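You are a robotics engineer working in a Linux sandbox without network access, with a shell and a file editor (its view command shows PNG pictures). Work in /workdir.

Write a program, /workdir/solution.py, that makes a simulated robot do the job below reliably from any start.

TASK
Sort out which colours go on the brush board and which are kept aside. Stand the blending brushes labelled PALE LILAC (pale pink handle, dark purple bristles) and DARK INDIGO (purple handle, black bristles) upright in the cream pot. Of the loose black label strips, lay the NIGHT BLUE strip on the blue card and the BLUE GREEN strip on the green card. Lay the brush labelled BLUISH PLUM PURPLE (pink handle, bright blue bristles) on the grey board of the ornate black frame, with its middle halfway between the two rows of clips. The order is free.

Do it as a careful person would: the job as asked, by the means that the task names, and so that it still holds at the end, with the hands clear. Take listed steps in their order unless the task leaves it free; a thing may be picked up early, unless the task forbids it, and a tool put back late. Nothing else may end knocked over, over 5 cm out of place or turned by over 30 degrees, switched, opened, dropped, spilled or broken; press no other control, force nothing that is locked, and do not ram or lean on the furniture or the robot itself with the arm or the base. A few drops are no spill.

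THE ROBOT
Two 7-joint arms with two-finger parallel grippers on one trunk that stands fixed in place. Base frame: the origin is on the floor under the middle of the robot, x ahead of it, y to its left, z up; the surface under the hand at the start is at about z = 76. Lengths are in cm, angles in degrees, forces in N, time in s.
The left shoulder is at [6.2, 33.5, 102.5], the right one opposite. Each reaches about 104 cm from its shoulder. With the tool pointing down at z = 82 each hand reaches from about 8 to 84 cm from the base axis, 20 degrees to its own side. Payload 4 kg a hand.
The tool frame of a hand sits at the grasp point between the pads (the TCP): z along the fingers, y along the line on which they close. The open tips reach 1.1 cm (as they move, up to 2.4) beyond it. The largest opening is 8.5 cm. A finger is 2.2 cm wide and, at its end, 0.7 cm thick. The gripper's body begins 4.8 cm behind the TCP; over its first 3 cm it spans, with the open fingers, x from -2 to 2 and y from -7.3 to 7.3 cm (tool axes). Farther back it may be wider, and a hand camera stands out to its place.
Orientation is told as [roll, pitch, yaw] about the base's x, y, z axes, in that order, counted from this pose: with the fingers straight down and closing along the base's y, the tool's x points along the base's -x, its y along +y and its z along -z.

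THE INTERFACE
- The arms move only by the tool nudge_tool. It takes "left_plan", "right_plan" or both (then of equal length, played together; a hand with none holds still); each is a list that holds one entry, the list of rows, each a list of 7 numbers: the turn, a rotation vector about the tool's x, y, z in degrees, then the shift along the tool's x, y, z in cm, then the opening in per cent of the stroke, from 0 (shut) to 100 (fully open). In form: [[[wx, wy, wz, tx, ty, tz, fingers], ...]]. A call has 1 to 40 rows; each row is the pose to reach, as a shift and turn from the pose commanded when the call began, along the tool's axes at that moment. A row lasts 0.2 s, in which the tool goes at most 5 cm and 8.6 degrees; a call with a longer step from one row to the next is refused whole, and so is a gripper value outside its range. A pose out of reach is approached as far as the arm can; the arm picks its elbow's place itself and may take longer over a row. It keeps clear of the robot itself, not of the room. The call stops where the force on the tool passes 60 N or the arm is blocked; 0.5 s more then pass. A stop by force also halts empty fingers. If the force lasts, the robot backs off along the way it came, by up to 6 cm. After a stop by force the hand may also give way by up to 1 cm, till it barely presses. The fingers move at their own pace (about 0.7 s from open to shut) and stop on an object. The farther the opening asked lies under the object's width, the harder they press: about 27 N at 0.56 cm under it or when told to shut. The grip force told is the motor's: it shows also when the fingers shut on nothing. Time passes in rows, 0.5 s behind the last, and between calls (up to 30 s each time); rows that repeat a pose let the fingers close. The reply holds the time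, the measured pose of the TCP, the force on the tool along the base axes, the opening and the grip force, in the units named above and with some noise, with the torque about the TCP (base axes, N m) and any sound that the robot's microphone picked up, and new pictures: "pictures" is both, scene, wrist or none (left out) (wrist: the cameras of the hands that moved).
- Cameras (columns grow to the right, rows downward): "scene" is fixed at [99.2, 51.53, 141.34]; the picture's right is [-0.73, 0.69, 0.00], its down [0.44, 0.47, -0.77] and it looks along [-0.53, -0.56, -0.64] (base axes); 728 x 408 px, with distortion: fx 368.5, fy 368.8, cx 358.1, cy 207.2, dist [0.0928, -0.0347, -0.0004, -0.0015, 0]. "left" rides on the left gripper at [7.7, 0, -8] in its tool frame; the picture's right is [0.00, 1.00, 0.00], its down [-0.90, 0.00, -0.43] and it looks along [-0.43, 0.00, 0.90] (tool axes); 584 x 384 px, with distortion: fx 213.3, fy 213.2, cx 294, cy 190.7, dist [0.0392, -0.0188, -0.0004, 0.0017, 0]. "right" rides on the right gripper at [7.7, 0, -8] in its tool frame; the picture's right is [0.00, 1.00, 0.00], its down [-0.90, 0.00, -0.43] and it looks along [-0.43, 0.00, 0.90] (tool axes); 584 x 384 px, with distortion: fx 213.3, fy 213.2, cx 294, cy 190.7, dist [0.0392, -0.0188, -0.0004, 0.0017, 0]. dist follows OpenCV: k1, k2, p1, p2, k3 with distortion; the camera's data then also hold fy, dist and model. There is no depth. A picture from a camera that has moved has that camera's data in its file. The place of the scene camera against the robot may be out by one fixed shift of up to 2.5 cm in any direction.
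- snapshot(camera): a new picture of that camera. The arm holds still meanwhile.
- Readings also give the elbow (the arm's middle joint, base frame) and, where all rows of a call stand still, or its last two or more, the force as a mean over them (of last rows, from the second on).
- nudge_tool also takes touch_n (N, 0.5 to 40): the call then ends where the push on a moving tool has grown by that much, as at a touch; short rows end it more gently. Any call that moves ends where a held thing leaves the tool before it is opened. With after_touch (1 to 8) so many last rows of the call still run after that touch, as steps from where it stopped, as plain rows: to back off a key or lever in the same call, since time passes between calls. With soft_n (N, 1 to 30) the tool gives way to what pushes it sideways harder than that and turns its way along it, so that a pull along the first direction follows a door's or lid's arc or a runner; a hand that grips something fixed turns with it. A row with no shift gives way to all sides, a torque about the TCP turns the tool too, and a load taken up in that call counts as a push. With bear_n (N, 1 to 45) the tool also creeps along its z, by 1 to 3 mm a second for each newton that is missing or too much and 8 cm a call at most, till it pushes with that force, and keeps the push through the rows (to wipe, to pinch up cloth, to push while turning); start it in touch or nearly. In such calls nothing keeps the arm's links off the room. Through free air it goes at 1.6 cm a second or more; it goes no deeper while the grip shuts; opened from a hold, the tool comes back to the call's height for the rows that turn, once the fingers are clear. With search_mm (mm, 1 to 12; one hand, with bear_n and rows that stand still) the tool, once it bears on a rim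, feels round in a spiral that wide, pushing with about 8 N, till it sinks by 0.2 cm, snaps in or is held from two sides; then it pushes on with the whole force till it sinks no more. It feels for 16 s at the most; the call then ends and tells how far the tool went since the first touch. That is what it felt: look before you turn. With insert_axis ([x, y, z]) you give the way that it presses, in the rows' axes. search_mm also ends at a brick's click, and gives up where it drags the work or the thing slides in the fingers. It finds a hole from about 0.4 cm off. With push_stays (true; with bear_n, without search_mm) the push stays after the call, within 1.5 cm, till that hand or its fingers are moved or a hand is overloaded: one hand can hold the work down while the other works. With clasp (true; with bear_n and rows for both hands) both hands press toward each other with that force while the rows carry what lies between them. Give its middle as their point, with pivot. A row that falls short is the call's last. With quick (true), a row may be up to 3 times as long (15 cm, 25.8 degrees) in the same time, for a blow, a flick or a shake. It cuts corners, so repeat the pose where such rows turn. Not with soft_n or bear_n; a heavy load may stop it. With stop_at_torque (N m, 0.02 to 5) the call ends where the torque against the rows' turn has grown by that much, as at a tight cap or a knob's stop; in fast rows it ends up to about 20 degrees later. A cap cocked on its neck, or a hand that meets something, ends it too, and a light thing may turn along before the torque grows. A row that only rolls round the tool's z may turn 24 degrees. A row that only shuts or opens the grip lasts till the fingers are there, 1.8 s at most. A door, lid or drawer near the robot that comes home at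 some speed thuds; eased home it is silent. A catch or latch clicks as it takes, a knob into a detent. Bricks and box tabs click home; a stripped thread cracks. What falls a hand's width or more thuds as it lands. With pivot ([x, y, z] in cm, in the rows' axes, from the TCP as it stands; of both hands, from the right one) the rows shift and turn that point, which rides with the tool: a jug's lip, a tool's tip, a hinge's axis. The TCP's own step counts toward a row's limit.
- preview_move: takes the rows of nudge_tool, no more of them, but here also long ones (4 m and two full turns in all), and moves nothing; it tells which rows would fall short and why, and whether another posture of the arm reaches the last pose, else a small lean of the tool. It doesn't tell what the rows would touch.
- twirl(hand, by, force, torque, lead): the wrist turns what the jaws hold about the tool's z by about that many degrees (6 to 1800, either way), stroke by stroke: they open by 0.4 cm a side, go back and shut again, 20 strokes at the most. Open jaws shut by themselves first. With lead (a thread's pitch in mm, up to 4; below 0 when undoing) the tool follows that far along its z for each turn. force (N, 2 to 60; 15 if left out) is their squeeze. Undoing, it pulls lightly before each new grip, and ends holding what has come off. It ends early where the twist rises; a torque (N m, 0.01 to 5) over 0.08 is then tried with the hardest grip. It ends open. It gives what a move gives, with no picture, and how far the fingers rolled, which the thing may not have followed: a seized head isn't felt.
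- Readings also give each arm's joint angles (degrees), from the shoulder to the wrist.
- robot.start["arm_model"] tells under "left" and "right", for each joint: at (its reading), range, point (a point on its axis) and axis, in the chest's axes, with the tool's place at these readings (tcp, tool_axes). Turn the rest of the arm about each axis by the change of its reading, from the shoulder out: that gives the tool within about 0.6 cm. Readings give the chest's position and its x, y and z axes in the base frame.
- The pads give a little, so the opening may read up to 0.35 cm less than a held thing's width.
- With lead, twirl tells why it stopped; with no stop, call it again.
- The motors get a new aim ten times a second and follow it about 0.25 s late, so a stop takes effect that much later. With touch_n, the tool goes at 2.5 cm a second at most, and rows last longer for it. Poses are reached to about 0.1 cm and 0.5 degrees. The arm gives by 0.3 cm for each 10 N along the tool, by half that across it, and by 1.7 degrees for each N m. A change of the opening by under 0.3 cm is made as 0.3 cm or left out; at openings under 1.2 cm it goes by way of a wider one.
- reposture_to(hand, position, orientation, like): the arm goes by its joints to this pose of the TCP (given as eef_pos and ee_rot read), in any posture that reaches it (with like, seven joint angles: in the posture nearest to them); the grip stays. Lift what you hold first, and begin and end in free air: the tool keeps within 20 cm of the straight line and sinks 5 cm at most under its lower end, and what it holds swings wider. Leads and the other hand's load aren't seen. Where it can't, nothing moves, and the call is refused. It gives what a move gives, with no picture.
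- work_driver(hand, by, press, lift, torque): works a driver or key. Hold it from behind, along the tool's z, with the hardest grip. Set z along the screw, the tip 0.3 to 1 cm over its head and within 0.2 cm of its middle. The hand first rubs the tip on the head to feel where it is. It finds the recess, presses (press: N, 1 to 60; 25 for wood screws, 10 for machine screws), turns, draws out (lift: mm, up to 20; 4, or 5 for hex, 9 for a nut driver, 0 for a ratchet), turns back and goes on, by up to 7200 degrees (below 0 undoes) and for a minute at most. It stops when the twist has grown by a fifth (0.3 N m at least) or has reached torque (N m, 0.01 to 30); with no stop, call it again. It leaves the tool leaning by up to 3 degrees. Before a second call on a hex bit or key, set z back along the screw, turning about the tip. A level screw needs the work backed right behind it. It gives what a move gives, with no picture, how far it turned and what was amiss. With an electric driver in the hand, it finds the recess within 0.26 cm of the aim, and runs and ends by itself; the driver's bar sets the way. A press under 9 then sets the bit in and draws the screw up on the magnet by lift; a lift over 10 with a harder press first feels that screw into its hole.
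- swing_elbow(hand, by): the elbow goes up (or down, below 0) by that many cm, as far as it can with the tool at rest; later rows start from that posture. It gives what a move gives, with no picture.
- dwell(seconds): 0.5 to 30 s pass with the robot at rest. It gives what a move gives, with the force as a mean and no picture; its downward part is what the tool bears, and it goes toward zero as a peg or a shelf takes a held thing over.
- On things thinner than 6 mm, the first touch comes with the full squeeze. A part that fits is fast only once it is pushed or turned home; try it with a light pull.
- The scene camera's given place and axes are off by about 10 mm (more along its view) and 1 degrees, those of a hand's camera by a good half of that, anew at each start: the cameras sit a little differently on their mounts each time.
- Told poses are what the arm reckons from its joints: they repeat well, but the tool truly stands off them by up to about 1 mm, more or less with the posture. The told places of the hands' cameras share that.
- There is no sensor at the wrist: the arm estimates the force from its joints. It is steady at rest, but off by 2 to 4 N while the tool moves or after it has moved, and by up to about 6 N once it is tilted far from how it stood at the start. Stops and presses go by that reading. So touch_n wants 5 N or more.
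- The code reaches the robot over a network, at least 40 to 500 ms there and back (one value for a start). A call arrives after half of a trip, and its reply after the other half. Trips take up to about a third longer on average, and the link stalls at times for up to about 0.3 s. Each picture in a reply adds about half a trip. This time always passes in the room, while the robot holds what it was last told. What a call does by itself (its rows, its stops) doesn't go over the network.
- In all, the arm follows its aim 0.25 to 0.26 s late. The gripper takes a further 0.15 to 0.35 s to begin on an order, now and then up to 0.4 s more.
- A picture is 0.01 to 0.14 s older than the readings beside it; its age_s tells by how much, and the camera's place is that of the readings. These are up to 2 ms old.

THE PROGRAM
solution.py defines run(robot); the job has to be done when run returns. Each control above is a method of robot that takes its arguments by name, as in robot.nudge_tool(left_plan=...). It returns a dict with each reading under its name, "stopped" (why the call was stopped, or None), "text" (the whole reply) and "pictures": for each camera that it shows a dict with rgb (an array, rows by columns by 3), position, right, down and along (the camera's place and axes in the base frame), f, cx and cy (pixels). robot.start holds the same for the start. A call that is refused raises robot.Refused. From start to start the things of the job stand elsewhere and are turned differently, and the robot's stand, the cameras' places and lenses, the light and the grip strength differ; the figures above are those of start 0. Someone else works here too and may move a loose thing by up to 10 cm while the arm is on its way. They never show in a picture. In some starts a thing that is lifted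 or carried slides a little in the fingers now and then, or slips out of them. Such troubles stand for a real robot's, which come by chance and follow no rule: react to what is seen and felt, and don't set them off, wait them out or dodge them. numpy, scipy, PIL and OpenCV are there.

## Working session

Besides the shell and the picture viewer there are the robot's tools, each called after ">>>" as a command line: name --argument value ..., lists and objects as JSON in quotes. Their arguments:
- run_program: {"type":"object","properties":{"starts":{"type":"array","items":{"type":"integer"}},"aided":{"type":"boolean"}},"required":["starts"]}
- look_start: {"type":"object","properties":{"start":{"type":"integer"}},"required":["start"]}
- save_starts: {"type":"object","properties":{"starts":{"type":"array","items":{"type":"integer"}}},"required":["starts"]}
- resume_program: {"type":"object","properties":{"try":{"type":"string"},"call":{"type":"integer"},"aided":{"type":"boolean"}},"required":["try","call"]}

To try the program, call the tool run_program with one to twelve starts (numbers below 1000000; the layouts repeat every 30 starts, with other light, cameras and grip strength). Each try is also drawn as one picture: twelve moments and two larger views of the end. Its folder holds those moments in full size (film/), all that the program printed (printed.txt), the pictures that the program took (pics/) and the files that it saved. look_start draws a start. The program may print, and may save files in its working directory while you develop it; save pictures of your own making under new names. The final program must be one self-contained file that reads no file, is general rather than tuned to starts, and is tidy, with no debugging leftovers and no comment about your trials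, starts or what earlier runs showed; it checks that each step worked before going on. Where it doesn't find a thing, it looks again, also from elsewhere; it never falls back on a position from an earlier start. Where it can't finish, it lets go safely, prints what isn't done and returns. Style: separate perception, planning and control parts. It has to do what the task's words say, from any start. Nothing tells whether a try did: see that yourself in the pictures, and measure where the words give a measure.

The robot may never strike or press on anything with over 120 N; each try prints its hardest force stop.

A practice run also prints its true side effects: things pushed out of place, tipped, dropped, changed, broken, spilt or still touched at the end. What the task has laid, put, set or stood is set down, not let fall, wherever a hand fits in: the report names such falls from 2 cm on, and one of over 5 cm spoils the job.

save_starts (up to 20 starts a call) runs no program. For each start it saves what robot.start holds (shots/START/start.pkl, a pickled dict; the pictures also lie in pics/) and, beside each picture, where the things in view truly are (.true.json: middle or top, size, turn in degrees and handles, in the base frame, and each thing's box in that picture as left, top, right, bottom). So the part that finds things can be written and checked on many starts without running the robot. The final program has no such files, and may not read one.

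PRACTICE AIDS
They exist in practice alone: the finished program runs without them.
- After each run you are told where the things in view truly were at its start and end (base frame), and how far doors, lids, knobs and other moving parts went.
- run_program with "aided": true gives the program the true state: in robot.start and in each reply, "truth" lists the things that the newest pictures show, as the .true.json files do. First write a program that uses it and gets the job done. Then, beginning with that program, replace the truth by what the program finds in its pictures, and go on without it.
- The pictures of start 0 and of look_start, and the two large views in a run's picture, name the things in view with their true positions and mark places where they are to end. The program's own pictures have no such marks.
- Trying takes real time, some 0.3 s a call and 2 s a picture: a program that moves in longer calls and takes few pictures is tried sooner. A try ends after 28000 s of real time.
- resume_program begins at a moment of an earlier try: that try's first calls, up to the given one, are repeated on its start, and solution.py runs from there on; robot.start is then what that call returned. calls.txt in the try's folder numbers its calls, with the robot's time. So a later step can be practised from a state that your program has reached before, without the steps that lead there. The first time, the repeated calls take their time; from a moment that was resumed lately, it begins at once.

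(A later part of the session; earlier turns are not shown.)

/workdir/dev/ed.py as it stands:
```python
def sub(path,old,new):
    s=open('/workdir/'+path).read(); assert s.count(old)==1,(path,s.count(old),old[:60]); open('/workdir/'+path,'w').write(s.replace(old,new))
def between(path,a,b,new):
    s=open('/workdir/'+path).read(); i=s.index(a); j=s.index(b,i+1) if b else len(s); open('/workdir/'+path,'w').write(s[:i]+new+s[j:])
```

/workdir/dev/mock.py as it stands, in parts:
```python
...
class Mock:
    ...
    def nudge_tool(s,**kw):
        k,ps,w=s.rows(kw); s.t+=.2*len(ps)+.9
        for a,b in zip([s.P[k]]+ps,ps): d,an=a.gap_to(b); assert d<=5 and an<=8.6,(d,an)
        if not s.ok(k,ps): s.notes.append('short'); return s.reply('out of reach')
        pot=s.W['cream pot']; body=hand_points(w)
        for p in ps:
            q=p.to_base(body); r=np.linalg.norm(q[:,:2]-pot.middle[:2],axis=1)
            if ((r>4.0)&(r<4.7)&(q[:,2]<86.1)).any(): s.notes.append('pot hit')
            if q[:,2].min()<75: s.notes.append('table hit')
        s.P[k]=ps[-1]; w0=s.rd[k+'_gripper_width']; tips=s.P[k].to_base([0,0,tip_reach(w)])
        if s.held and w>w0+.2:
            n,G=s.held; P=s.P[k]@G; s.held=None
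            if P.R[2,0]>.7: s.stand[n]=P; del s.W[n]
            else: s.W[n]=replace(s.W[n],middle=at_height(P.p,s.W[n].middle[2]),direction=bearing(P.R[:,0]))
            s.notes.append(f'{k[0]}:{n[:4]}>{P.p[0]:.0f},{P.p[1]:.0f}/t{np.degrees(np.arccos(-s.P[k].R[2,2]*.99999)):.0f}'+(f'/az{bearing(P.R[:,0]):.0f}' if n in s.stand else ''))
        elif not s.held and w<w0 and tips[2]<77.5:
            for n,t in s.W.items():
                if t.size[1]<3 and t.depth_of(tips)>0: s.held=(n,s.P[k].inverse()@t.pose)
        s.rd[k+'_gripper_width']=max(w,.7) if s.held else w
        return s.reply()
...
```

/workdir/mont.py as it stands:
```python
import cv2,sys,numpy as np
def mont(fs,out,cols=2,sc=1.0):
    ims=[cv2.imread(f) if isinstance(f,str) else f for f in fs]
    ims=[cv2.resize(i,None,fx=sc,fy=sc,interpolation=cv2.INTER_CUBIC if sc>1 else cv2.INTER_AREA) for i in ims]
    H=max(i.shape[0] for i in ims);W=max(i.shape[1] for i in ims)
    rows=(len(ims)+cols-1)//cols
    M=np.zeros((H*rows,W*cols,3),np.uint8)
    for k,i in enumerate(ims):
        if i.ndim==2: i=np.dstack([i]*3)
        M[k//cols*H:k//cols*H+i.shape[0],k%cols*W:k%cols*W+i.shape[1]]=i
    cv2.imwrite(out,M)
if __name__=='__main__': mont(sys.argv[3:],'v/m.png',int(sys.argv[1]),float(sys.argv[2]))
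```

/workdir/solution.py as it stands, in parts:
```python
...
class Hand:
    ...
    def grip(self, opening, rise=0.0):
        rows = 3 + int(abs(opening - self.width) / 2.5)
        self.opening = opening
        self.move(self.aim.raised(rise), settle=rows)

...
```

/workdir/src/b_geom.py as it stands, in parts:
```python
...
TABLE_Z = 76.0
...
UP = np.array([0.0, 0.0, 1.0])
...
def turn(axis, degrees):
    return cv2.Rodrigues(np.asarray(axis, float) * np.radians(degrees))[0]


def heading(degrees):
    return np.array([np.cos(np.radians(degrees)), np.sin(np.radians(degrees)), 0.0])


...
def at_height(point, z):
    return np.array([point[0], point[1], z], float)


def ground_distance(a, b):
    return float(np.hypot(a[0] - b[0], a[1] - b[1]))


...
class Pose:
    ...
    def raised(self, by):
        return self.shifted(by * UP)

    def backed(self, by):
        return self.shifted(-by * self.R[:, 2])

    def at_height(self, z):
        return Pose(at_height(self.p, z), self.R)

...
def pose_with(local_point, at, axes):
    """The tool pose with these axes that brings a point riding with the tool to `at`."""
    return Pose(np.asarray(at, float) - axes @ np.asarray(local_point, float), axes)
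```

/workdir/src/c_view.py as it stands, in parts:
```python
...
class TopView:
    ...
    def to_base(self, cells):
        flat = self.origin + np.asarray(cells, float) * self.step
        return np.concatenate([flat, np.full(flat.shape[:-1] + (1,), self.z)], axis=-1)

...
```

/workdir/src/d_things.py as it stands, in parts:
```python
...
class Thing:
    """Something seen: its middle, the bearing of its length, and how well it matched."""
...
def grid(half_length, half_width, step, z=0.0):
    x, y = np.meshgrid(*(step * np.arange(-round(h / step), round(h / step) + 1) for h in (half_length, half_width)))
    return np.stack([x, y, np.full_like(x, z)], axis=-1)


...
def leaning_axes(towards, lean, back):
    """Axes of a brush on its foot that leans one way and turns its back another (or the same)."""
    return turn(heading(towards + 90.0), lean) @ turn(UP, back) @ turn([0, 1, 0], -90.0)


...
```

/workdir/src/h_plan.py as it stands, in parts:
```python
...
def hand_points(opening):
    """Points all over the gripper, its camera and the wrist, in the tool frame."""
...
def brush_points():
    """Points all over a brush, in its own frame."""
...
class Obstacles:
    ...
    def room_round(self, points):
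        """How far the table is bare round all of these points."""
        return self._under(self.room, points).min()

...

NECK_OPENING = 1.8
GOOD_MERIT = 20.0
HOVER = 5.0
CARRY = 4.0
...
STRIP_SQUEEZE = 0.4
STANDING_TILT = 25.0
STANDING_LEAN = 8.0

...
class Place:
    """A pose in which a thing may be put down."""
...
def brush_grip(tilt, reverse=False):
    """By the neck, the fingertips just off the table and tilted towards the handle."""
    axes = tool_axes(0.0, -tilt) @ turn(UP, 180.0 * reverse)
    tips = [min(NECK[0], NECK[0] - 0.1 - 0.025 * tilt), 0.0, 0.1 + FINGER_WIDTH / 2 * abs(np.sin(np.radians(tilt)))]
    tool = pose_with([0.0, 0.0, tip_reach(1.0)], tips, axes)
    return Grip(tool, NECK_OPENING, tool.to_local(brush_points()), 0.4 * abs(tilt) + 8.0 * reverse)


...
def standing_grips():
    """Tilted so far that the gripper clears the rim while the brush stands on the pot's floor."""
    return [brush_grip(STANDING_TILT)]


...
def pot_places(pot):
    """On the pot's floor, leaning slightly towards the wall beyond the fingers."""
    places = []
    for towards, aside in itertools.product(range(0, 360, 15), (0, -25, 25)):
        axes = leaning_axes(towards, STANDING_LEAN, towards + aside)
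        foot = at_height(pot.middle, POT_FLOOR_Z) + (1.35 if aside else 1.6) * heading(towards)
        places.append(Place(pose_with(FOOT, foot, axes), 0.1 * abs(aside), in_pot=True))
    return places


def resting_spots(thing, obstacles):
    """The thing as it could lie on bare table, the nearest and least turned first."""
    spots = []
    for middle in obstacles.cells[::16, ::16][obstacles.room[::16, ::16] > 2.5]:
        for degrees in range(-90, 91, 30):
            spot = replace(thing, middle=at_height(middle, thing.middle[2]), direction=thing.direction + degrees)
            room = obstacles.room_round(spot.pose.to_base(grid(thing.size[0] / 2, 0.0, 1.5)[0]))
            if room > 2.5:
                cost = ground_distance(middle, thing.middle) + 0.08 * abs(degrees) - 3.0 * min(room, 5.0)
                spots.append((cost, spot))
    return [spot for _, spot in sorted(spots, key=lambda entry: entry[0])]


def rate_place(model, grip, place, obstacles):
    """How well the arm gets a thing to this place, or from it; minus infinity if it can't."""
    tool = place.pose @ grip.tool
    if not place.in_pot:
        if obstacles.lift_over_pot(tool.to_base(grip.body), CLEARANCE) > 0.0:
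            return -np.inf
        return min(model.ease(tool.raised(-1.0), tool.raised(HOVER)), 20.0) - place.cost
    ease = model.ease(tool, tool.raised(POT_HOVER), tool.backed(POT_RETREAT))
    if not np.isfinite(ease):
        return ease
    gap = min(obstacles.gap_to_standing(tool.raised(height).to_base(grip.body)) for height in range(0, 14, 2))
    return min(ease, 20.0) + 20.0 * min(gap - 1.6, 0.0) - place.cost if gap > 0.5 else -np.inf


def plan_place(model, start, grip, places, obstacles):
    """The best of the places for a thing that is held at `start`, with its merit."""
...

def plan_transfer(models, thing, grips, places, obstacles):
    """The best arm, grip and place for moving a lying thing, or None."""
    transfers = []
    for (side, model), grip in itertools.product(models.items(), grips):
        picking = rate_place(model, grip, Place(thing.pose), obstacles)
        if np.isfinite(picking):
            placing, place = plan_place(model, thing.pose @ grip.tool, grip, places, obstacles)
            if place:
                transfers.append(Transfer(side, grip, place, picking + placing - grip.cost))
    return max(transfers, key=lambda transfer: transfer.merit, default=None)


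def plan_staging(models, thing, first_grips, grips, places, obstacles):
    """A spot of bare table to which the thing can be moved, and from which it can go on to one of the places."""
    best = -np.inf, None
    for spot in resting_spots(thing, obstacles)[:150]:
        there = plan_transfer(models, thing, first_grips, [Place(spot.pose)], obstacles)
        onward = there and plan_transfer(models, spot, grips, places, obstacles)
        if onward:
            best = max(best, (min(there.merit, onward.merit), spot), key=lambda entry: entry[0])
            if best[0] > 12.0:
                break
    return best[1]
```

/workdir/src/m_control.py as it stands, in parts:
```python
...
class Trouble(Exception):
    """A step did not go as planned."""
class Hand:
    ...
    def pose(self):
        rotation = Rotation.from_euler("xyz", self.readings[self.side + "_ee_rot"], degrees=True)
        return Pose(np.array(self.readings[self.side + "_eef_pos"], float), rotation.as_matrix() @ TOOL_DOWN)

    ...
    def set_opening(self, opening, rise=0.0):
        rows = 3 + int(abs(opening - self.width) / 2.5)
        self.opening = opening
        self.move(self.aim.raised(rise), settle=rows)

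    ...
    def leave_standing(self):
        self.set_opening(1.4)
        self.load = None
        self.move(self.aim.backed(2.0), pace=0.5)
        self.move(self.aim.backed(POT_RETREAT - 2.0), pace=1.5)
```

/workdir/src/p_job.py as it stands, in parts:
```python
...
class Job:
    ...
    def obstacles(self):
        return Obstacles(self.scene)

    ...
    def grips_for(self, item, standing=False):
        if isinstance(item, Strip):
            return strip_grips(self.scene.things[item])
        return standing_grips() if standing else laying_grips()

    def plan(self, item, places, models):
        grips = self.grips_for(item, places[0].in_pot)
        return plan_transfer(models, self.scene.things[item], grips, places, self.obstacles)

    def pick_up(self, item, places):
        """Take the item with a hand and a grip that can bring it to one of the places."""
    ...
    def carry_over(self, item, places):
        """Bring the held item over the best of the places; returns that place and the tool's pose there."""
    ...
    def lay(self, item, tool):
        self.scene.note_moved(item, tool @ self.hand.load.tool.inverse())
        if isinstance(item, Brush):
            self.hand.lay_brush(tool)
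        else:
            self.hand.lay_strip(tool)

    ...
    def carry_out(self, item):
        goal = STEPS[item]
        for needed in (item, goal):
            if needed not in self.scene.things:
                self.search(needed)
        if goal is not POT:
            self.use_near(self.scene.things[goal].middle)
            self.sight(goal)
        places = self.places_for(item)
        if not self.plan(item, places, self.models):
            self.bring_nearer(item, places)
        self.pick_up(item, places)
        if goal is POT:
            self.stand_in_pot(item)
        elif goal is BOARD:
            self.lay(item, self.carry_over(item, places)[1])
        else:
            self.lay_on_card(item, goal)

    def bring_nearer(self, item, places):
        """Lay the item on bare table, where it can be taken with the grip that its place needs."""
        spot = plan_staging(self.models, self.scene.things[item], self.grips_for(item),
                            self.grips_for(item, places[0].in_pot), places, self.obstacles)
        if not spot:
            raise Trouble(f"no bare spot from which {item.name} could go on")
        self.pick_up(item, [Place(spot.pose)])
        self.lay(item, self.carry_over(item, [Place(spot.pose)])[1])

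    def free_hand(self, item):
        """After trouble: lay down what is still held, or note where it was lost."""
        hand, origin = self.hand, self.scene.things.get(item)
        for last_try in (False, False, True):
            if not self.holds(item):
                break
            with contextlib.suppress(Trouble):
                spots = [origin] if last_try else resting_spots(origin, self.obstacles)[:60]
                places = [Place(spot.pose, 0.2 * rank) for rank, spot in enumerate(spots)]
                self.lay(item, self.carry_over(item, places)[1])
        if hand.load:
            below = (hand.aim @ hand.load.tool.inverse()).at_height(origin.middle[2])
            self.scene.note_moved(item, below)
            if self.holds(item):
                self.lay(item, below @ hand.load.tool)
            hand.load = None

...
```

```bash
cd /workdir; cat > dev/t3.py <<'E'
exec(open('dev/util.py').read())
pot=Thing(np.array([0,0,86.]),0,(9,9)); g=standing_grips()[0]
P=pot_places(pot); np.set_printoptions(precision=2,suppress=True)
for pl in P[:2]:
    tool=pl.pose@g.tool
    for b in (0,1,2,4,5,6,7):
        q=tool.backed(b).to_base(hand_points(1.4)); r=np.hypot(*q[:,:2].T); d=np.hypot(np.maximum(abs(r-4.28)-.18,0),np.maximum(q[:,2]-86,0)); k=d.argmin(); print(b,round(d[k],2),hand_points(1.4)[k],q[k])
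st=P[0].pose; first=pose_with(FOOT,st.to_base(FOOT),leaning_axes(0,13,0)).to_base(brush_points())
for i,pl in enumerate(P[:39]):
    tool=pl.pose@g.tool
    print((i//3*15,(0,-25,25)[i%3],round(min(spatial.distance.cdist(tool.raised(h).to_base(np.vstack([hand_points(1.4),g.points])),first).min() for h in range(0,14)),1)),end=' ')
E
python3 dev/t3.py
```

```text
0 0.5 [ 1.1 -1.4  2.4] [ 3.35  1.4  86.17]
1 0.84 [-2.   -2.68 -2.6 ] [-3.37  2.68 86.84]
2 1.25 [-1.55 -2.18 -1.6 ] [-3.13  2.18 87.22]
4 1.76 [-1.1 -1.7  0.4] [-2.88  1.7  87.59]
5 1.8 [-1.1  -1.55  1.4 ] [-2.88  1.55 87.59]
6 1.83 [-1.1 -1.4  2.4] [-2.88  1.4  87.59]
7 2.14 [-1.1 -1.4  2.4] [-3.72  1.4  88.14]
0 0.27 [-1.55 -2.18 -1.6 ] [-0.38  3.81 85.94]
1 0.48 [-1.55 -2.18 -1.6 ] [-1.14  4.2  86.48]
2 0.86 [-1.1 -1.7  0.4] [-0.36  3.3  86.35]
4 0.97 [-1.1  -1.55  1.4 ] [-1.17  3.54 86.89]
5 1.02 [-1.1 -1.4  2.4] [-1.24  3.41 86.9 ]
6 1.43 [-1.1 -1.4  2.4] [-1.99  3.79 87.43]
7 2.04 [-1.1 -1.4  2.4] [-2.75  4.17 87.97]
(0, 0, np.float64(0.0)) (0, -25, np.float64(0.1)) (0, 25, np.float64(0.1)) (15, 0, np.float64(0.1)) (15, -25, np.float64(0.1)) (15, 25, np.float64(0.1)) (30, 0, np.float64(0.1)) (30, -25, np.float64(0.1)) (30, 25, np.float64(0.1)) (45, 0, np.float64(0.2)) (45, -25, np.float64(0.2)) (45, 25, np.float64(0.1)) (60, 0, np.float64(0.2)) (60, -25, np.float64(0.1)) (60, 25, np.float64(0.1)) (75, 0, np.float64(0.5)) (75, -25, np.float64(0.6)) (75, 25, np.float64(0.2)) (90, 0, np.float64(0.4)) (90, -25, np.float64(1.0)) (90, 25, np.float64(0.2)) (105, 0, np.float64(0.1)) (105, -25, np.float64(1.2)) (105, 25, np.float64(0.1)) (120, 0, np.float64(0.2)) (120, -25, np.float64(1.0)) (120, 25, np.float64(0.3)) (135, 0, np.float64(0.2)) (135, -25, np.float64(0.6)) (135, 25, np.float64(0.3)) (150, 0, np.float64(0.2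)) (150, -25, np.float64(0.3)) (150, 25, np.float64(0.2)) (165, 0, np.float64(0.1)) (165, -25, np.float64(0.3)) (165, 25, np.float64(0.4)) (180, 0, np.float64(0.2)) (180, -25, np.float64(0.2)) (180, 25, np.float64(0.2)) 
```

```bash
cd /workdir; cat > dev/t3.py <<'E'
exec(open('dev/util.py').read())
H=hand_points(1.35)
def rim(q):
    r=np.hypot(*q[:,:2].T); return np.hypot(np.maximum(abs(r-4.28)-.18,0),np.maximum(q[:,2]-86,0)).min()
for a,lean,rf in itertools.product((22,28,34),(8,11,14),(2.6,2.9)):
    g=brush_grip(a); f=rf-9.5*np.sin(np.radians(lean)); fin=np.degrees(np.arctan2(3.85-f,9.4))
    first=pose_with(FOOT,[f,0,76.6],leaning_axes(0,fin,0)).to_base(brush_points()); o=[]
    for aside in (0,-15,-25):
        gaps=[]
        for tw in (80,90,100,110,120):
            tool=pose_with(FOOT,at_height(f*heading(tw),76.6),leaning_axes(tw,lean,tw+aside))@g.tool
            gaps.append(min(spatial.distance.cdist(tool.raised(h).to_base(np.vstack([H,g.points])),first).min() for h in range(0,14)))
        o.append(f'rim {rim(tool.to_base(H)):.2f} gap {max(gaps):.1f}@{80+10*np.argmax(gaps)}')
    print(a,lean,rf,f'foot {f:.1f} final {fin:.0f}',*o,sep=' | ')
E
python3 dev/t3.py
```

```text
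22 | 8 | 2.6 | foot 1.3 final 15 | rim 0.23 gap 0.6@90 | rim 0.00 gap 0.8@100 | rim 0.30 gap 1.2@120
22 | 8 | 2.9 | foot 1.6 final 14 | rim 0.43 gap 0.7@80 | rim 0.00 gap 1.0@90 | rim 0.21 gap 1.5@110
22 | 11 | 2.6 | foot 0.8 final 18 | rim 0.36 gap 0.3@110 | rim 0.12 gap 0.5@120 | rim 0.30 gap 0.5@120
22 | 11 | 2.9 | foot 1.1 final 16 | rim 0.50 gap 0.4@90 | rim 0.12 gap 0.7@110 | rim 0.09 gap 0.9@120
22 | 14 | 2.6 | foot 0.3 final 21 | rim 0.52 gap 0.1@80 | rim 0.25 gap 0.1@110 | rim 0.30 gap 0.1@120
22 | 14 | 2.9 | foot 0.6 final 19 | rim 0.47 gap 0.2@120 | rim 0.20 gap 0.3@100 | rim 0.06 gap 0.4@120
28 | 8 | 2.6 | foot 1.3 final 15 | rim 0.54 gap 0.6@90 | rim 0.38 gap 1.0@110 | rim 0.28 gap 1.2@120
28 | 8 | 2.9 | foot 1.6 final 14 | rim 0.52 gap 0.7@80 | rim 0.25 gap 1.0@100 | rim 0.10 gap 1.5@110
28 | 11 | 2.6 | foot 0.8 final 18 | rim 0.74 gap 0.3@110 | rim 0.53 gap 0.5@120 | rim 0.32 gap 0.5@120
28 | 11 | 2.9 | foot 1.1 final 16 | rim 0.51 gap 0.4@90 | rim 0.25 gap 0.7@110 | rim 0.10 gap 0.9@120
28 | 14 | 2.6 | foot 0.3 final 21 | rim 0.78 gap 0.1@80 | rim 0.53 gap 0.1@110 | rim 0.35 gap 0.1@120
28 | 14 | 2.9 | foot 0.6 final 19 | rim 0.51 gap 0.2@120 | rim 0.25 gap 0.3@100 | rim 0.11 gap 0.4@120
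34 | 8 | 2.6 | foot 1.3 final 15 | rim 0.81 gap 0.4@80 | rim 0.56 gap 0.8@100 | rim 0.42 gap 1.1@120
34 | 8 | 2.9 | foot 1.6 final 14 | rim 0.54 gap 0.5@80 | rim 0.28 gap 1.0@90 | rim 0.13 gap 1.4@110
34 | 11 | 2.6 | foot 0.8 final 18 | rim 0.82 gap 0.3@110 | rim 0.57 gap 0.4@110 | rim 0.43 gap 0.5@120
34 | 11 | 2.9 | foot 1.1 final 16 | rim 0.55 gap 0.4@100 | rim 0.29 gap 0.7@110 | rim 0.14 gap 0.9@120
34 | 14 | 2.6 | foot 0.3 final 21 | rim 0.83 gap 0.1@80 | rim 0.58 gap 0.1@110 | rim 0.44 gap 0.1@120
34 | 14 | 2.9 | foot 0.6 final 19 | rim 0.56 gap 0.2@120 | rim 0.30 gap 0.3@100 | rim 0.16 gap 0.4@120
```

```bash
cd /workdir; python3 - <<'E'
exec(open('/workdir/dev/ed.py').read())
f='src/h_plan.py'
sub(f,'STANDING_TILT = 25.0\nSTANDING_LEAN = 8.0','STANDING_TILT = 30.0\nSTANDING_LEAN = 7.0')
sub(f,'NECK_OPENING = 1.8\n','NECK_OPENING = 1.8\nPOT_OPENING = 1.4\n')
sub(f,'return [brush_grip(STANDING_TILT)]','return [replace(brush_grip(STANDING_TILT), opening=POT_OPENING, cost=0.0)]')
sub(f,'(0, -25, 25)','(0, -20, 20)'); sub(f,'(1.35 if aside else 1.6)','(1.55 if aside else 1.7)')
sub(f,'20.0 * min(gap - 1.6, 0.0) - place.cost if gap > 0.5','25.0 * min(gap - 1.1, 0.0) - place.cost if gap > 0.4')
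between(f,'def resting_spots','def rate_place','''def resting_places(thing, bound_for, obstacles):
    """Places where the thing could lie on bare table, the least out of its way first."""
    places = []
    for middle in obstacles.cells[::16, ::16][obstacles.room[::16, ::16] > 2.5]:
        way = ground_distance(middle, thing.middle) + 0.7 * ground_distance(middle, bound_for)
        for degrees in range(-120, 121, 30):
            pose = Pose(at_height(middle, STRIP_Z if thing.size[1] == STRIP_WIDTH else TABLE_Z),
                        turn(UP, thing.direction + degrees))
            room = obstacles.room_round(pose.to_base(grid(thing.size[0] / 2, 0.0, 1.5)[0]))
            if room > 2.5:
                places.append(Place(pose, 0.25 * way + 0.015 * abs(degrees) - min(room, 5.0)))
    return sorted(places, key=lambda place: place.cost)


''')
between(f,'def plan_staging',None,'''def plan_staging(models, thing, first_grips, grips, places, obstacles):
    """A place on bare table to which the thing can be moved, and from which it can go on to one of the places."""
    options = []
    for stage in resting_places(thing, places[0].pose.p, obstacles):
        if onward := plan_transfer(models, stage.pose, grips, places, obstacles):
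            if there := plan_transfer(models, thing.pose, first_grips, [stage], obstacles):
                options.append((there.merit + 1.5 * onward.merit + 3.0 * (there.side == onward.side), stage))
        if len(options) >= 40:
            break
    return max(options, key=lambda option: option[0])[1] if options else None


''')
sub(f,'def plan_transfer(models, thing, grips','def plan_transfer(models, lying, grips')
sub(f,'for moving a lying thing, or None','for moving a thing from the pose `lying`, or None')
sub(f,'Place(thing.pose), obstacles)','Place(lying), obstacles)'); sub(f,'plan_place(model, thing.pose @ grip.tool','plan_place(model, lying @ grip.tool')
sub(f,'def rate_place(','@functools.lru_cache(maxsize=4096)\ndef rate_place(')
sub('src/m_control.py','self.set_opening(1.4)','self.set_opening(POT_OPENING)')
f='src/p_job.py'
sub(f,'plan_transfer(models, self.scene.things[item], grips','plan_transfer(models, self.scene.things[item].pose, grips')
between(f,'        spot = plan_staging(','    def free_hand','''        stage = plan_staging(self.models, self.scene.things[item], self.grips_for(item),
                             self.grips_for(item, places[0].in_pot), places, self.obstacles)
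        if not stage:
            raise Trouble(f"no bare spot from which {item.name} could go on")
        self.pick_up(item, [stage])
        self.lay(item, self.carry_over(item, [stage])[1])

''')
between(f,'                spots = [origin] if','                self.lay(item, self.carry_over(item, places)[1])\n        if hand.load','''                places = [Place(origin.pose)] if last_try else resting_places(origin, hand.aim.p, self.obstacles)[:200]
''')
sub('dev/mock.py','(r>4.0)&(r<4.7)&(q[:,2]<86.1)','(r>4.1)&(r<4.45)&(q[:,2]<86)')
E
export OMP_NUM_THREADS=1 OPENBLAS_NUM_THREADS=1; time timeout 570 python3 dev/mock.py $(seq 0 29) 2>&1 | tail -32 | cut -c1-300 | sed 's/snaps=//'
```

```text
0 t=424 53 cpu=29 l:BLUI>78,19/t16 r:NIGH>33,-11/t0 r:BLUE>36,-30/t0 r:DARK>42,-2/t0 r:DARK>44,17/t53/az-15 l:PALE>42,2/t0 pot hit l:PALE>42,21/t53/az75 pot hit 
1 t=418 53 cpu=29 l:BLUI>83,24/t21 r:NIGH>41,-2/t0 r:BLUE>43,-14/t0 r:DARK>42,-30/t0 r:DARK>41,17/t53/az-15 l:PALE>42,38/t7 pot hit l:PALE>39,21/t53/az75 pot hit 
2 t=430 53 cpu=30 l:BLUI>78,24/t11 r:NIGH>35,-11/t0 r:BLUE>34,-42/t0 r:DARK>42,-22/t0 r:DARK>33,10/t53/az-30 l:PALE>46,6/t0 pot hit l:PALE>31,15/t53/az75 pot hit 
3 t=506 57 cpu=32 l:BLUI>78,24/t11 r:NIGH>35,-5/t0 r:BLUE>42,-18/t0 l:BLUE>29,-30/t0 r:DARK>34,10/t0 r:DARK>34,24/t53/az-15 l:PALE>38,10/t0 pot hit r:PALE>29,27/t53/az135 pot hit 
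4 t=442 53 cpu=30 l:BLUI>78,19/t16 r:NIGH>37,5/t0 r:BLUE>38,-23/t0 r:DARK>38,-10/t0 r:DARK>31,25/t53/az-15 l:PALE>42,22/t0 pot hit l:PALE>25,25/t53/az-165 pot hit 
5 t=440 53 cpu=31 l:BLUI>78,29/t8 r:NIGH>30,9/t0 r:BLUE>36,-22/t0 r:DARK>38,-2/t0 r:DARK>25,30/t53/az150 l:PALE>42,18/t0 pot hit l:PALE>26,26/t53/az-120 pot hit 
6 t=434 53 cpu=30 l:BLUI>78,29/t8 r:NIGH>27,-1/t0 r:BLUE>44,-39/t0 r:DARK>42,6/t0 r:DARK>36,27/t53/az135 l:PALE>42,-2/t0 pot hit l:PALE>41,27/t53/az45 pot hit 
7 t=435 53 cpu=31 l:BLUI>78,34/t8 r:NIGH>37,-2/t0 r:BLUE>39,-29/t0 r:DARK>34,-14/t0 r:DARK>36,22/t53/az135 l:PALE>42,38/t0 pot hit l:PALE>40,22/t53/az45 pot hit 
8 t=433 53 cpu=31 l:BLUI>78,29/t8 r:NIGH>33,-1/t0 r:BLUE>36,-30/t0 r:DARK>46,-2/t0 r:DARK>29,16/t53/az150 l:PALE>46,10/t7 pot hit l:PALE>34,17/t53/az45 pot hit 
9 t=455 53 cpu=30 l:BLUI>78,19/t16 r:NIGH>29,-13/t0 r:BLUE>38,-35/t0 r:DARK>42,-2/t0 r:DARK>36,23/t53/az-15 l:PALE>34,6/t0 pot hit r:PALE>34,26/t53/az75 pot hit 
10 t=433 53 cpu=30 l:BLUI>78,19/t16 r:NIGH>36,5/t0 r:BLUE>42,-20/t0 r:DARK>42,-6/t0 r:DARK>38,25/t53/az135 l:PALE>42,-6/t0 pot hit l:PALE>42,25/t53/az45 pot hit 
11 t=459 53 cpu=30 l:BLUI>83,24/t21 r:NIGH>33,-11/t0 r:BLUE>43,-40/t0 r:DARK>46,2/t0 r:DARK>34,24/t53/az-15 l:PALE>46,2/t7 pot hit r:PALE>29,27/t53/az135 pot hit 
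12 t=433 53 cpu=29 l:BLUI>78,29/t8 r:NIGH>37,2/t0 r:BLUE>37,-20/t0 r:DARK>34,14/t0 r:DARK>37,38/t53/az15 l:PALE>38,18/t0 pot hit l:PALE>32,35/t53/az-135 pot hit 
13 t=450 53 cpu=30 l:BLUI>83,24/t21 r:NIGH>34,-8/t0 r:BLUE>37,-45/t0 r:DARK>46,2/t0 r:DARK>44,23/t53/az120 l:PALE>50,-6/t7 pot hit l:PALE>48,22/t53/az30 pot hit 
14 t=459 53 cpu=29 l:BLUI>78,29/t8 r:NIGH>34,-1/t0 r:BLUE>37,-38/t0 r:DARK>34,14/t0 r:DARK>36,33/t53/az0 l:PALE>42,10/t0 pot hit r:PALE>33,36/t53/az90 pot hit 
15 t=440 53 cpu=29 l:BLUI>83,24/t21 r:NIGH>39,5/t0 r:BLUE>42,-18/t0 r:DARK>50,6/t0 r:DARK>43,27/t53/az120 l:PALE>30,-2/t7 pot hit l:PALE>47,26/t53/az30 pot hit 
16 t=431 53 cpu=28 l:BLUI>83,24/t21 r:NIGH>37,-9/t0 r:BLUE>35,-32/t0 r:DARK>46,2/t0 r:DARK>37,16/t53/az-15 l:PALE>50,-6/t7 pot hit l:PALE>35,19/t53/az75 pot hit 
17 t=433 53 cpu=28 l:BLUI>78,24/t11 r:NIGH>29,5/t0 r:BLUE>37,-25/t0 r:DARK>38,-10/t0 r:DARK>37,22/t53/az135 l:PALE>42,-6/t0 pot hit l:PALE>41,22/t53/az45 pot hit 
18 t=430 53 cpu=29 l:BLUI>78,19/t16 r:NIGH>32,-9/t0 r:BLUE>31,-37/t0 r:DARK>42,-22/t0 r:DARK>32,3/t53/az-30 r:PALE>46,2/t0 pot hit l:PALE>27,5/t53/az180 pot hit 
19 t=515 57 cpu=32 l:BLUI>78,24/t11 r:NIGH>31,-7/t0 r:BLUE>42,-22/t0 l:BLUE>30,-30/t0 r:DARK>42,6/t0 r:DARK>42,37/t53/az15 l:PALE>42,6/t0 pot hit r:PALE>38,39/t53/az105 pot hit 
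20 t=488 57 cpu=33 l:BLUI>78,24/t11 r:NIGH>39,-6/t0 r:BLUE>42,-22/t0 l:BLUE>27,-33/t0 r:DARK>38,22/t0 r:DARK>30,13/t53/az-15 l:PALE>42,14/t0 pot hit l:PALE>27,16/t53/az90 pot hit 
21 t=529 57 cpu=32 l:BLUI>78,24/t11 r:NIGH>30,-6/t0 r:BLUE>42,-22/t0 l:BLUE>28,-36/t0 r:DARK>42,6/t0 r:DARK>35,36/t53/az15 l:PALE>42,6/t0 pot hit r:PALE>31,38/t53/az105 pot hit 
22 t=457 53 cpu=31 l:BLUI>83,29/t17 r:NIGH>43,-1/t0 r:BLUE>39,-30/t0 r:DARK>38,14/t0 r:DARK>38,32/t53/az-0 l:PALE>42,18/t0 pot hit r:PALE>35,35/t53/az90 pot hit 
23 t=459 53 cpu=32 l:BLUI>78,24/t11 r:NIGH>32,-0/t0 r:BLUE>29,-18/t0 r:DARK>34,14/t0 r:DARK>35,30/t53/az135 l:PALE>46,-6/t0 pot hit r:PALE>39,30/t53/az45 pot hit 
24 t=441 53 cpu=36 l:BLUI>78,29/t8 r:NIGH>36,8/t0 r:BLUE>36,-33/t0 r:DARK>38,-10/t0 r:DARK>24,32/t53/az150 l:PALE>38,22/t0 pot hit l:PALE>25,27/t53/az-105 pot hit 
25 t=498 57 cpu=36 l:BLUI>78,19/t16 r:NIGH>36,-7/t0 r:BLUE>42,-22/t0 l:BLUE>28,-26/t0 r:DARK>42,-26/t0 r:DARK>39,4/t53/az-30 r:PALE>38,22/t0 pot hit l:PALE>38,8/t53/az60 pot hit 
26 t=546 63 cpu=43 l:BLUI>83,24/t21 r:NIGH>44,17/t0 r:BLUE>39,-17/t0 r:DARK>46,-2/t0 r:DARK>47,35/t53/az15 l:PALE>46,-2/t7 pot hit l:PALE>44,37/t53/az105 pot hit 
27 t=477 53 cpu=36 l:BLUI>83,24/t21 r:NIGH>46,-1/t0 r:BLUE>35,-40/t0 r:DARK>42,-14/t0 r:DARK>41,29/t53/az120 l:PALE>34,2/t7 pot hit r:PALE>45,28/t53/az30 pot hit 
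28 t=440 53 cpu=38 l:BLUI>83,24/t21 r:NIGH>42,-9/t0 r:BLUE>32,-26/t0 r:DARK>50,2/t0 r:DARK>35,12/t53/az-30 l:PALE>50,6/t7 pot hit l:PALE>33,17/t53/az75 pot hit 
29 t=463 53 cpu=38 l:BLUI>78,24/t11 r:NIGH>40,-3/t0 r:BLUE>30,-42/t0 r:DARK>34,10/t0 r:DARK>32,28/t53/az135 l:PALE>38,10/t0 pot hit r:PALE>36,28/t53/az45 pot hit 
real	7m55.637s
user	15m19.014s
sys	0m13.465s
```

```bash
cd /workdir && ls && wc -l src/*.py && cat src/a_head.py src/b_geom.py src/c_view.py
```

```text
dev
mont.py
pics
runs
shots
show.sh
solution.py
src
start0
tt.py
v
   18 src/a_head.py
   96 src/b_geom.py
  164 src/c_view.py
  405 src/d_things.py
  132 src/e_scene.py
   97 src/g_kin.py
  299 src/h_plan.py
  209 src/m_control.py
  344 src/p_job.py
 1764 total
"""Sort blending brushes and label strips with a two-armed robot.

Parts: geometry, perception (pictures to things), planning (things to poses),
control (poses to robot calls) and the job, which ties them together.
Lengths are in cm and angles in degrees, in the base frame unless said otherwise.
"""
import contextlib
import functools
import itertools
import warnings
from dataclasses import dataclass, replace
from typing import Callable

import cv2
import numpy as np
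from scipy import ndimage, optimize, spatial
from scipy.spatial.transform import Rotation

# ======================================================================
# Geometry
# ======================================================================

TABLE_Z = 76.0
WORK_AREA = ((14.0, -62.0), (104.0, 62.0))
UP = np.array([0.0, 0.0, 1.0])
TOOL_DOWN = np.diag([-1.0, 1.0, -1.0])
FULL_OPENING = 8.5
FINGER_WIDTH = 2.2
FINGER_THICKNESS = 0.7


def unit(v):
    return np.asarray(v, float) / np.linalg.norm(v, axis=-1, keepdims=True)


def turn(axis, degrees):
    return cv2.Rodrigues(np.asarray(axis, float) * np.radians(degrees))[0]


def heading(degrees):
    return np.array([np.cos(np.radians(degrees)), np.sin(np.radians(degrees)), 0.0])


def bearing(v):
    return float(np.degrees(np.arctan2(v[1], v[0])))


def wrap(degrees):
    return (degrees + 180.0) % 360.0 - 180.0


def at_height(point, z):
    return np.array([point[0], point[1], z], float)


def ground_distance(a, b):
    return float(np.hypot(a[0] - b[0], a[1] - b[1]))


def tool_axes(facing, pitch=0.0):
    """Fingers down, the camera towards `facing`, the fingers pitched that way too."""
    return turn(UP, facing - 180.0) @ turn([0, 1, 0], pitch) @ TOOL_DOWN


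def tip_reach(opening):
    """How far the fingertips, which swing on links, stand beyond the TCP."""
    return float(np.sqrt(5.7 ** 2 - ((opening - 1.2) / 2) ** 2) - 3.3)


@dataclass(eq=False)
class Pose:
    p: np.ndarray
    R: np.ndarray

    def __matmul__(self, other):
        return Pose(self.p + self.R @ other.p, self.R @ other.R)

    def inverse(self):
        return Pose(-self.R.T @ self.p, self.R.T)

    def to_base(self, points):
        return np.asarray(points, float) @ self.R.T + self.p

    def to_local(self, points):
        return (np.asarray(points, float) - self.p) @ self.R

    def shifted(self, by):
        return Pose(self.p + by, self.R)

    def raised(self, by):
        return self.shifted(by * UP)

    def backed(self, by):
        return self.shifted(-by * self.R[:, 2])

    def at_height(self, z):
        return Pose(at_height(self.p, z), self.R)

    def turn_to(self, other):
        return Rotation.from_matrix(self.R.T @ other.R).as_rotvec(degrees=True)

    def gap_to(self, other):
        return np.linalg.norm(other.p - self.p), np.linalg.norm(self.turn_to(other))

    def towards(self, other, share):
        step = Rotation.from_rotvec(share * self.turn_to(other), degrees=True).as_matrix()
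        return Pose(self.p + share * (other.p - self.p), self.R @ step)


def pose_with(local_point, at, axes):
    """The tool pose with these axes that brings a point riding with the tool to `at`."""
    return Pose(np.asarray(at, float) - axes @ np.asarray(local_point, float), axes)


# ======================================================================
# Perception: cameras
# ======================================================================

CAMERA_ON_TOOL = np.array([7.7, 0.0, -8.0])


def disc(radius):
    size = 2 * int(round(radius)) + 1
    return cv2.getStructuringElement(cv2.MORPH_ELLIPSE, (size, size))


def ramp(values, zero, one):
    return np.clip((values - zero) / (one - zero), 0.0, 1.0)


def plane_points(area, z, step):
    x, y = np.meshgrid(*(np.arange(low, high, step) for low, high in zip(*area)))
    return np.stack([x, y, np.full_like(x, z)], axis=-1)


class View:
    """One picture of a hand camera; its colours are scaled so that the table is white."""

    def __init__(self, picture, tool, opening, mount, load=None):
        axes = np.column_stack([picture["right"], picture["down"], picture["along"]])
        self.told = Pose(np.array(picture["position"], float), Rotation.from_matrix(axes).as_matrix())
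        self.camera = self.told @ mount
        self.tool, self.opening = tool, opening
        self.focal = np.array([picture["f"], picture.get("fy", picture["f"])])
        self.middle = np.array([picture["cx"], picture["cy"]])
        self.dist = np.array(picture.get("dist", np.zeros(5)), float)
        rgb = np.asarray(picture["rgb"], np.float32)
        self.clear = self._clear_of_gripper(rgb.shape[:2], load)
        pixels = rgb[self.clear > 0]
        pale = pixels[np.ptp(pixels, axis=1) <= 0.25 * pixels.max(axis=1)]
        pale = pale if len(pale) else pixels
        bright = pale[pale[:, 0] >= np.percentile(pale[:, 0], 50)]
        unclipped = bright[bright.max(axis=1) <= max(250, np.percentile(bright.max(axis=1), 20))]
        self.rgb = rgb / np.maximum(np.median(unclipped, axis=0), 1.0)

    def _clear_of_gripper(self, shape, load):
        inner, tip = self.opening / 2, tip_reach(self.opening)
        boxes = [[(-1.5, 1.5), (inner - 0.5, inner + 1.3), (tip - 4.5, tip + 0.4)],
                 [(-1.6, 1.6), (inner - 0.5, inner + 2.0), (tip - 5.5, tip - 1.8)],
                 [(-2.3, 2.1), (inner - 1.5, 8.0), (-7.0, tip - 4.7)]]
        parts = [np.array(list(itertools.product(*box))) * [1, side, 1] for box in boxes for side in (1, -1)]
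        clear = np.ones(shape, np.float32)
        for part in parts + ([] if load is None else [load]):
            outline = self.project(self.tool.to_base(part), clip=False)
            cv2.fillConvexPoly(clear, cv2.convexHull(outline.astype(np.int32)), 0.0)
        clear[int(0.85 * shape[0]):] = 0.0
        return clear

    def project(self, points, clip=True):
        local = self.camera.to_local(points)
        depth = np.maximum(local[..., 2], 1e-3)
        x, y = local[..., 0] / depth, local[..., 1] / depth
        k1, k2, p1, p2, k3 = self.dist
        beyond = x * x + y * y > 2.9
        r2 = np.minimum(x * x + y * y, 2.9)
        radial = 1 + r2 * (k1 + r2 * (k2 + r2 * k3))
        bent = np.stack([x * radial + 2 * p1 * x * y + p2 * (r2 + 2 * x * x),
                         y * radial + p1 * (r2 + 2 * y * y) + 2 * p2 * x * y], axis=-1)
        pixels = bent * self.focal + self.middle
        return np.where(beyond[..., None] & clip, -100.0, pixels)

    def rays(self, pixels):
        bent = (np.reshape(pixels, (-1, 1, 2)) - self.middle) / self.focal
        until = (cv2.TERM_CRITERIA_COUNT, 30, 0)
        flat = cv2.undistortPointsIter(bent, np.eye(3), self.dist, None, None, until)[:, 0]
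        return unit(np.c_[flat, np.ones(len(flat))] @ self.camera.R.T)

    def sample(self, points):
        """Colours at an array of points (two leading axes), and which of them are seen."""
        pixels = self.project(points).astype(np.float32)
        colours = cv2.remap(self.rgb, pixels, None, cv2.INTER_CUBIC, borderMode=cv2.BORDER_REPLICATE)
        return colours, cv2.remap(self.clear, pixels, None, cv2.INTER_LINEAR) > 0.99

    def sees(self, points):
        return bool(self.sample(np.reshape(points, (1, -1, 3)))[1].all())

    def footprint(self, z):
        """The part of the work area, at height z, that the picture shows steeply enough."""
        rows, columns = self.clear.shape
        rays = self.rays(np.array(list(itertools.product(np.linspace(0, columns, 9), np.linspace(0, 0.85 * rows, 7)))))
        spots = self.camera.p + rays * (self.camera.p[2] - z) / np.maximum(-rays[:, 2:], 0.48)
        spots = np.clip(spots[:, :2], *WORK_AREA)
        return spots.min(axis=0) - 1.0, spots.max(axis=0) + 1.0


class TopView:
    """A view redrawn on a level plane: columns run along x, rows along y."""

    def __init__(self, view, z, step, area=None):
        area = view.footprint(z) if area is None else area
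        self.origin, self.z, self.step = np.array(area[0], float), z, step
        self.points = plane_points(area, z, step)
        self.rgb, self.seen = view.sample(self.points)
        self.grey = self.rgb.mean(axis=2)

    def to_base(self, cells):
        flat = self.origin + np.asarray(cells, float) * self.step
        return np.concatenate([flat, np.full(flat.shape[:-1] + (1,), self.z)], axis=-1)

    def blobs(self, mask, least_area, whole=True):
        """The cells (column, row) of each patch of the mask; with `whole`, of those seen all round."""
        labels, _ = ndimage.label(mask & self.seen)
        edge = ndimage.binary_dilation(~self.seen, iterations=2, border_value=1)
        cut = set(np.unique(labels[edge])) if whole else ()
        for label, box in enumerate(ndimage.find_objects(labels), 1):
            rows, columns = np.nonzero(labels[box] == label)
            if label not in cut and len(rows) * self.step ** 2 >= least_area:
                yield np.c_[columns + box[1].start, rows + box[0].start]


def matched_pixels(first, second, step=0.12, patch=10, search=22):
    """Pixels of the same corners in two views."""
    tops = [TopView(view, TABLE_Z + 0.5, step, WORK_AREA) for view in (first, second)]
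    greys = [cv2.GaussianBlur(top.grey, (0, 0), 0.8) for top in tops]
    usable = ndimage.minimum_filter(tops[0].seen & tops[1].seen, 2 * patch + 9)
    wide = patch + search
    usable &= np.pad(np.ones(np.array(usable.shape) - 2 * wide, bool), wide)
    corners = cv2.goodFeaturesToTrack(greys[0], 150, 0.03, 8, mask=usable.astype(np.uint8), blockSize=7)
    pairs = []
    for x, y in ([] if corners is None else corners[:, 0].astype(int)):
        likeness = cv2.matchTemplate(greys[1][y - wide:y + wide + 1, x - wide:x + wide + 1],
                                     greys[0][y - patch:y + patch + 1, x - patch:x + patch + 1],
                                     cv2.TM_CCOEFF_NORMED)
        _, peak, _, (u, v) = cv2.minMaxLoc(likeness)
        if peak > 0.88 and 0 < u < 2 * search and 0 < v < 2 * search:
            fine = [(c - a) / (2 * max(2 * b - a - c, 1e-6))
                    for a, b, c in (likeness[v, u - 1:u + 2], likeness[v - 1:v + 2, u])]
            there = np.array([x + u - search, y + v - search]) + fine
            pairs.append([first.project(tops[0].to_base((x, y))), second.project(tops[1].to_base(there))])
    return np.reshape(pairs, (-1, 2, 2))


def fit_mount(views):
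    """The camera's true pose against its told one: rays to one corner have to meet."""
    bundles = []
    for first, second in itertools.combinations(views, 2):
        if np.linalg.norm(first.told.p - second.told.p) > 4.0:
            pairs = matched_pixels(first, second)
            if len(pairs):
                bundles.append([(view.told, view.rays(pairs[:, k]) @ view.camera.R)
                                for k, view in enumerate((first, second))])

    def mount_of(x):
        return Pose(x[:3], Rotation.from_rotvec(x[3:], degrees=True).as_matrix())

    def misses(x):
        mount, found = mount_of(x), [0.02 * x]
        for (told_a, rays_a), (told_b, rays_b) in bundles:
            a, b = told_a @ mount, told_b @ mount
            found.append(unit(np.cross(rays_a @ a.R.T, rays_b @ b.R.T)) @ (a.p - b.p))
        return np.concatenate(found)

    x = np.zeros(6)
    for scale in (0.3, 0.04):
        x = optimize.least_squares(misses, x, loss="cauchy", f_scale=scale).x
    return mount_of(x)
```

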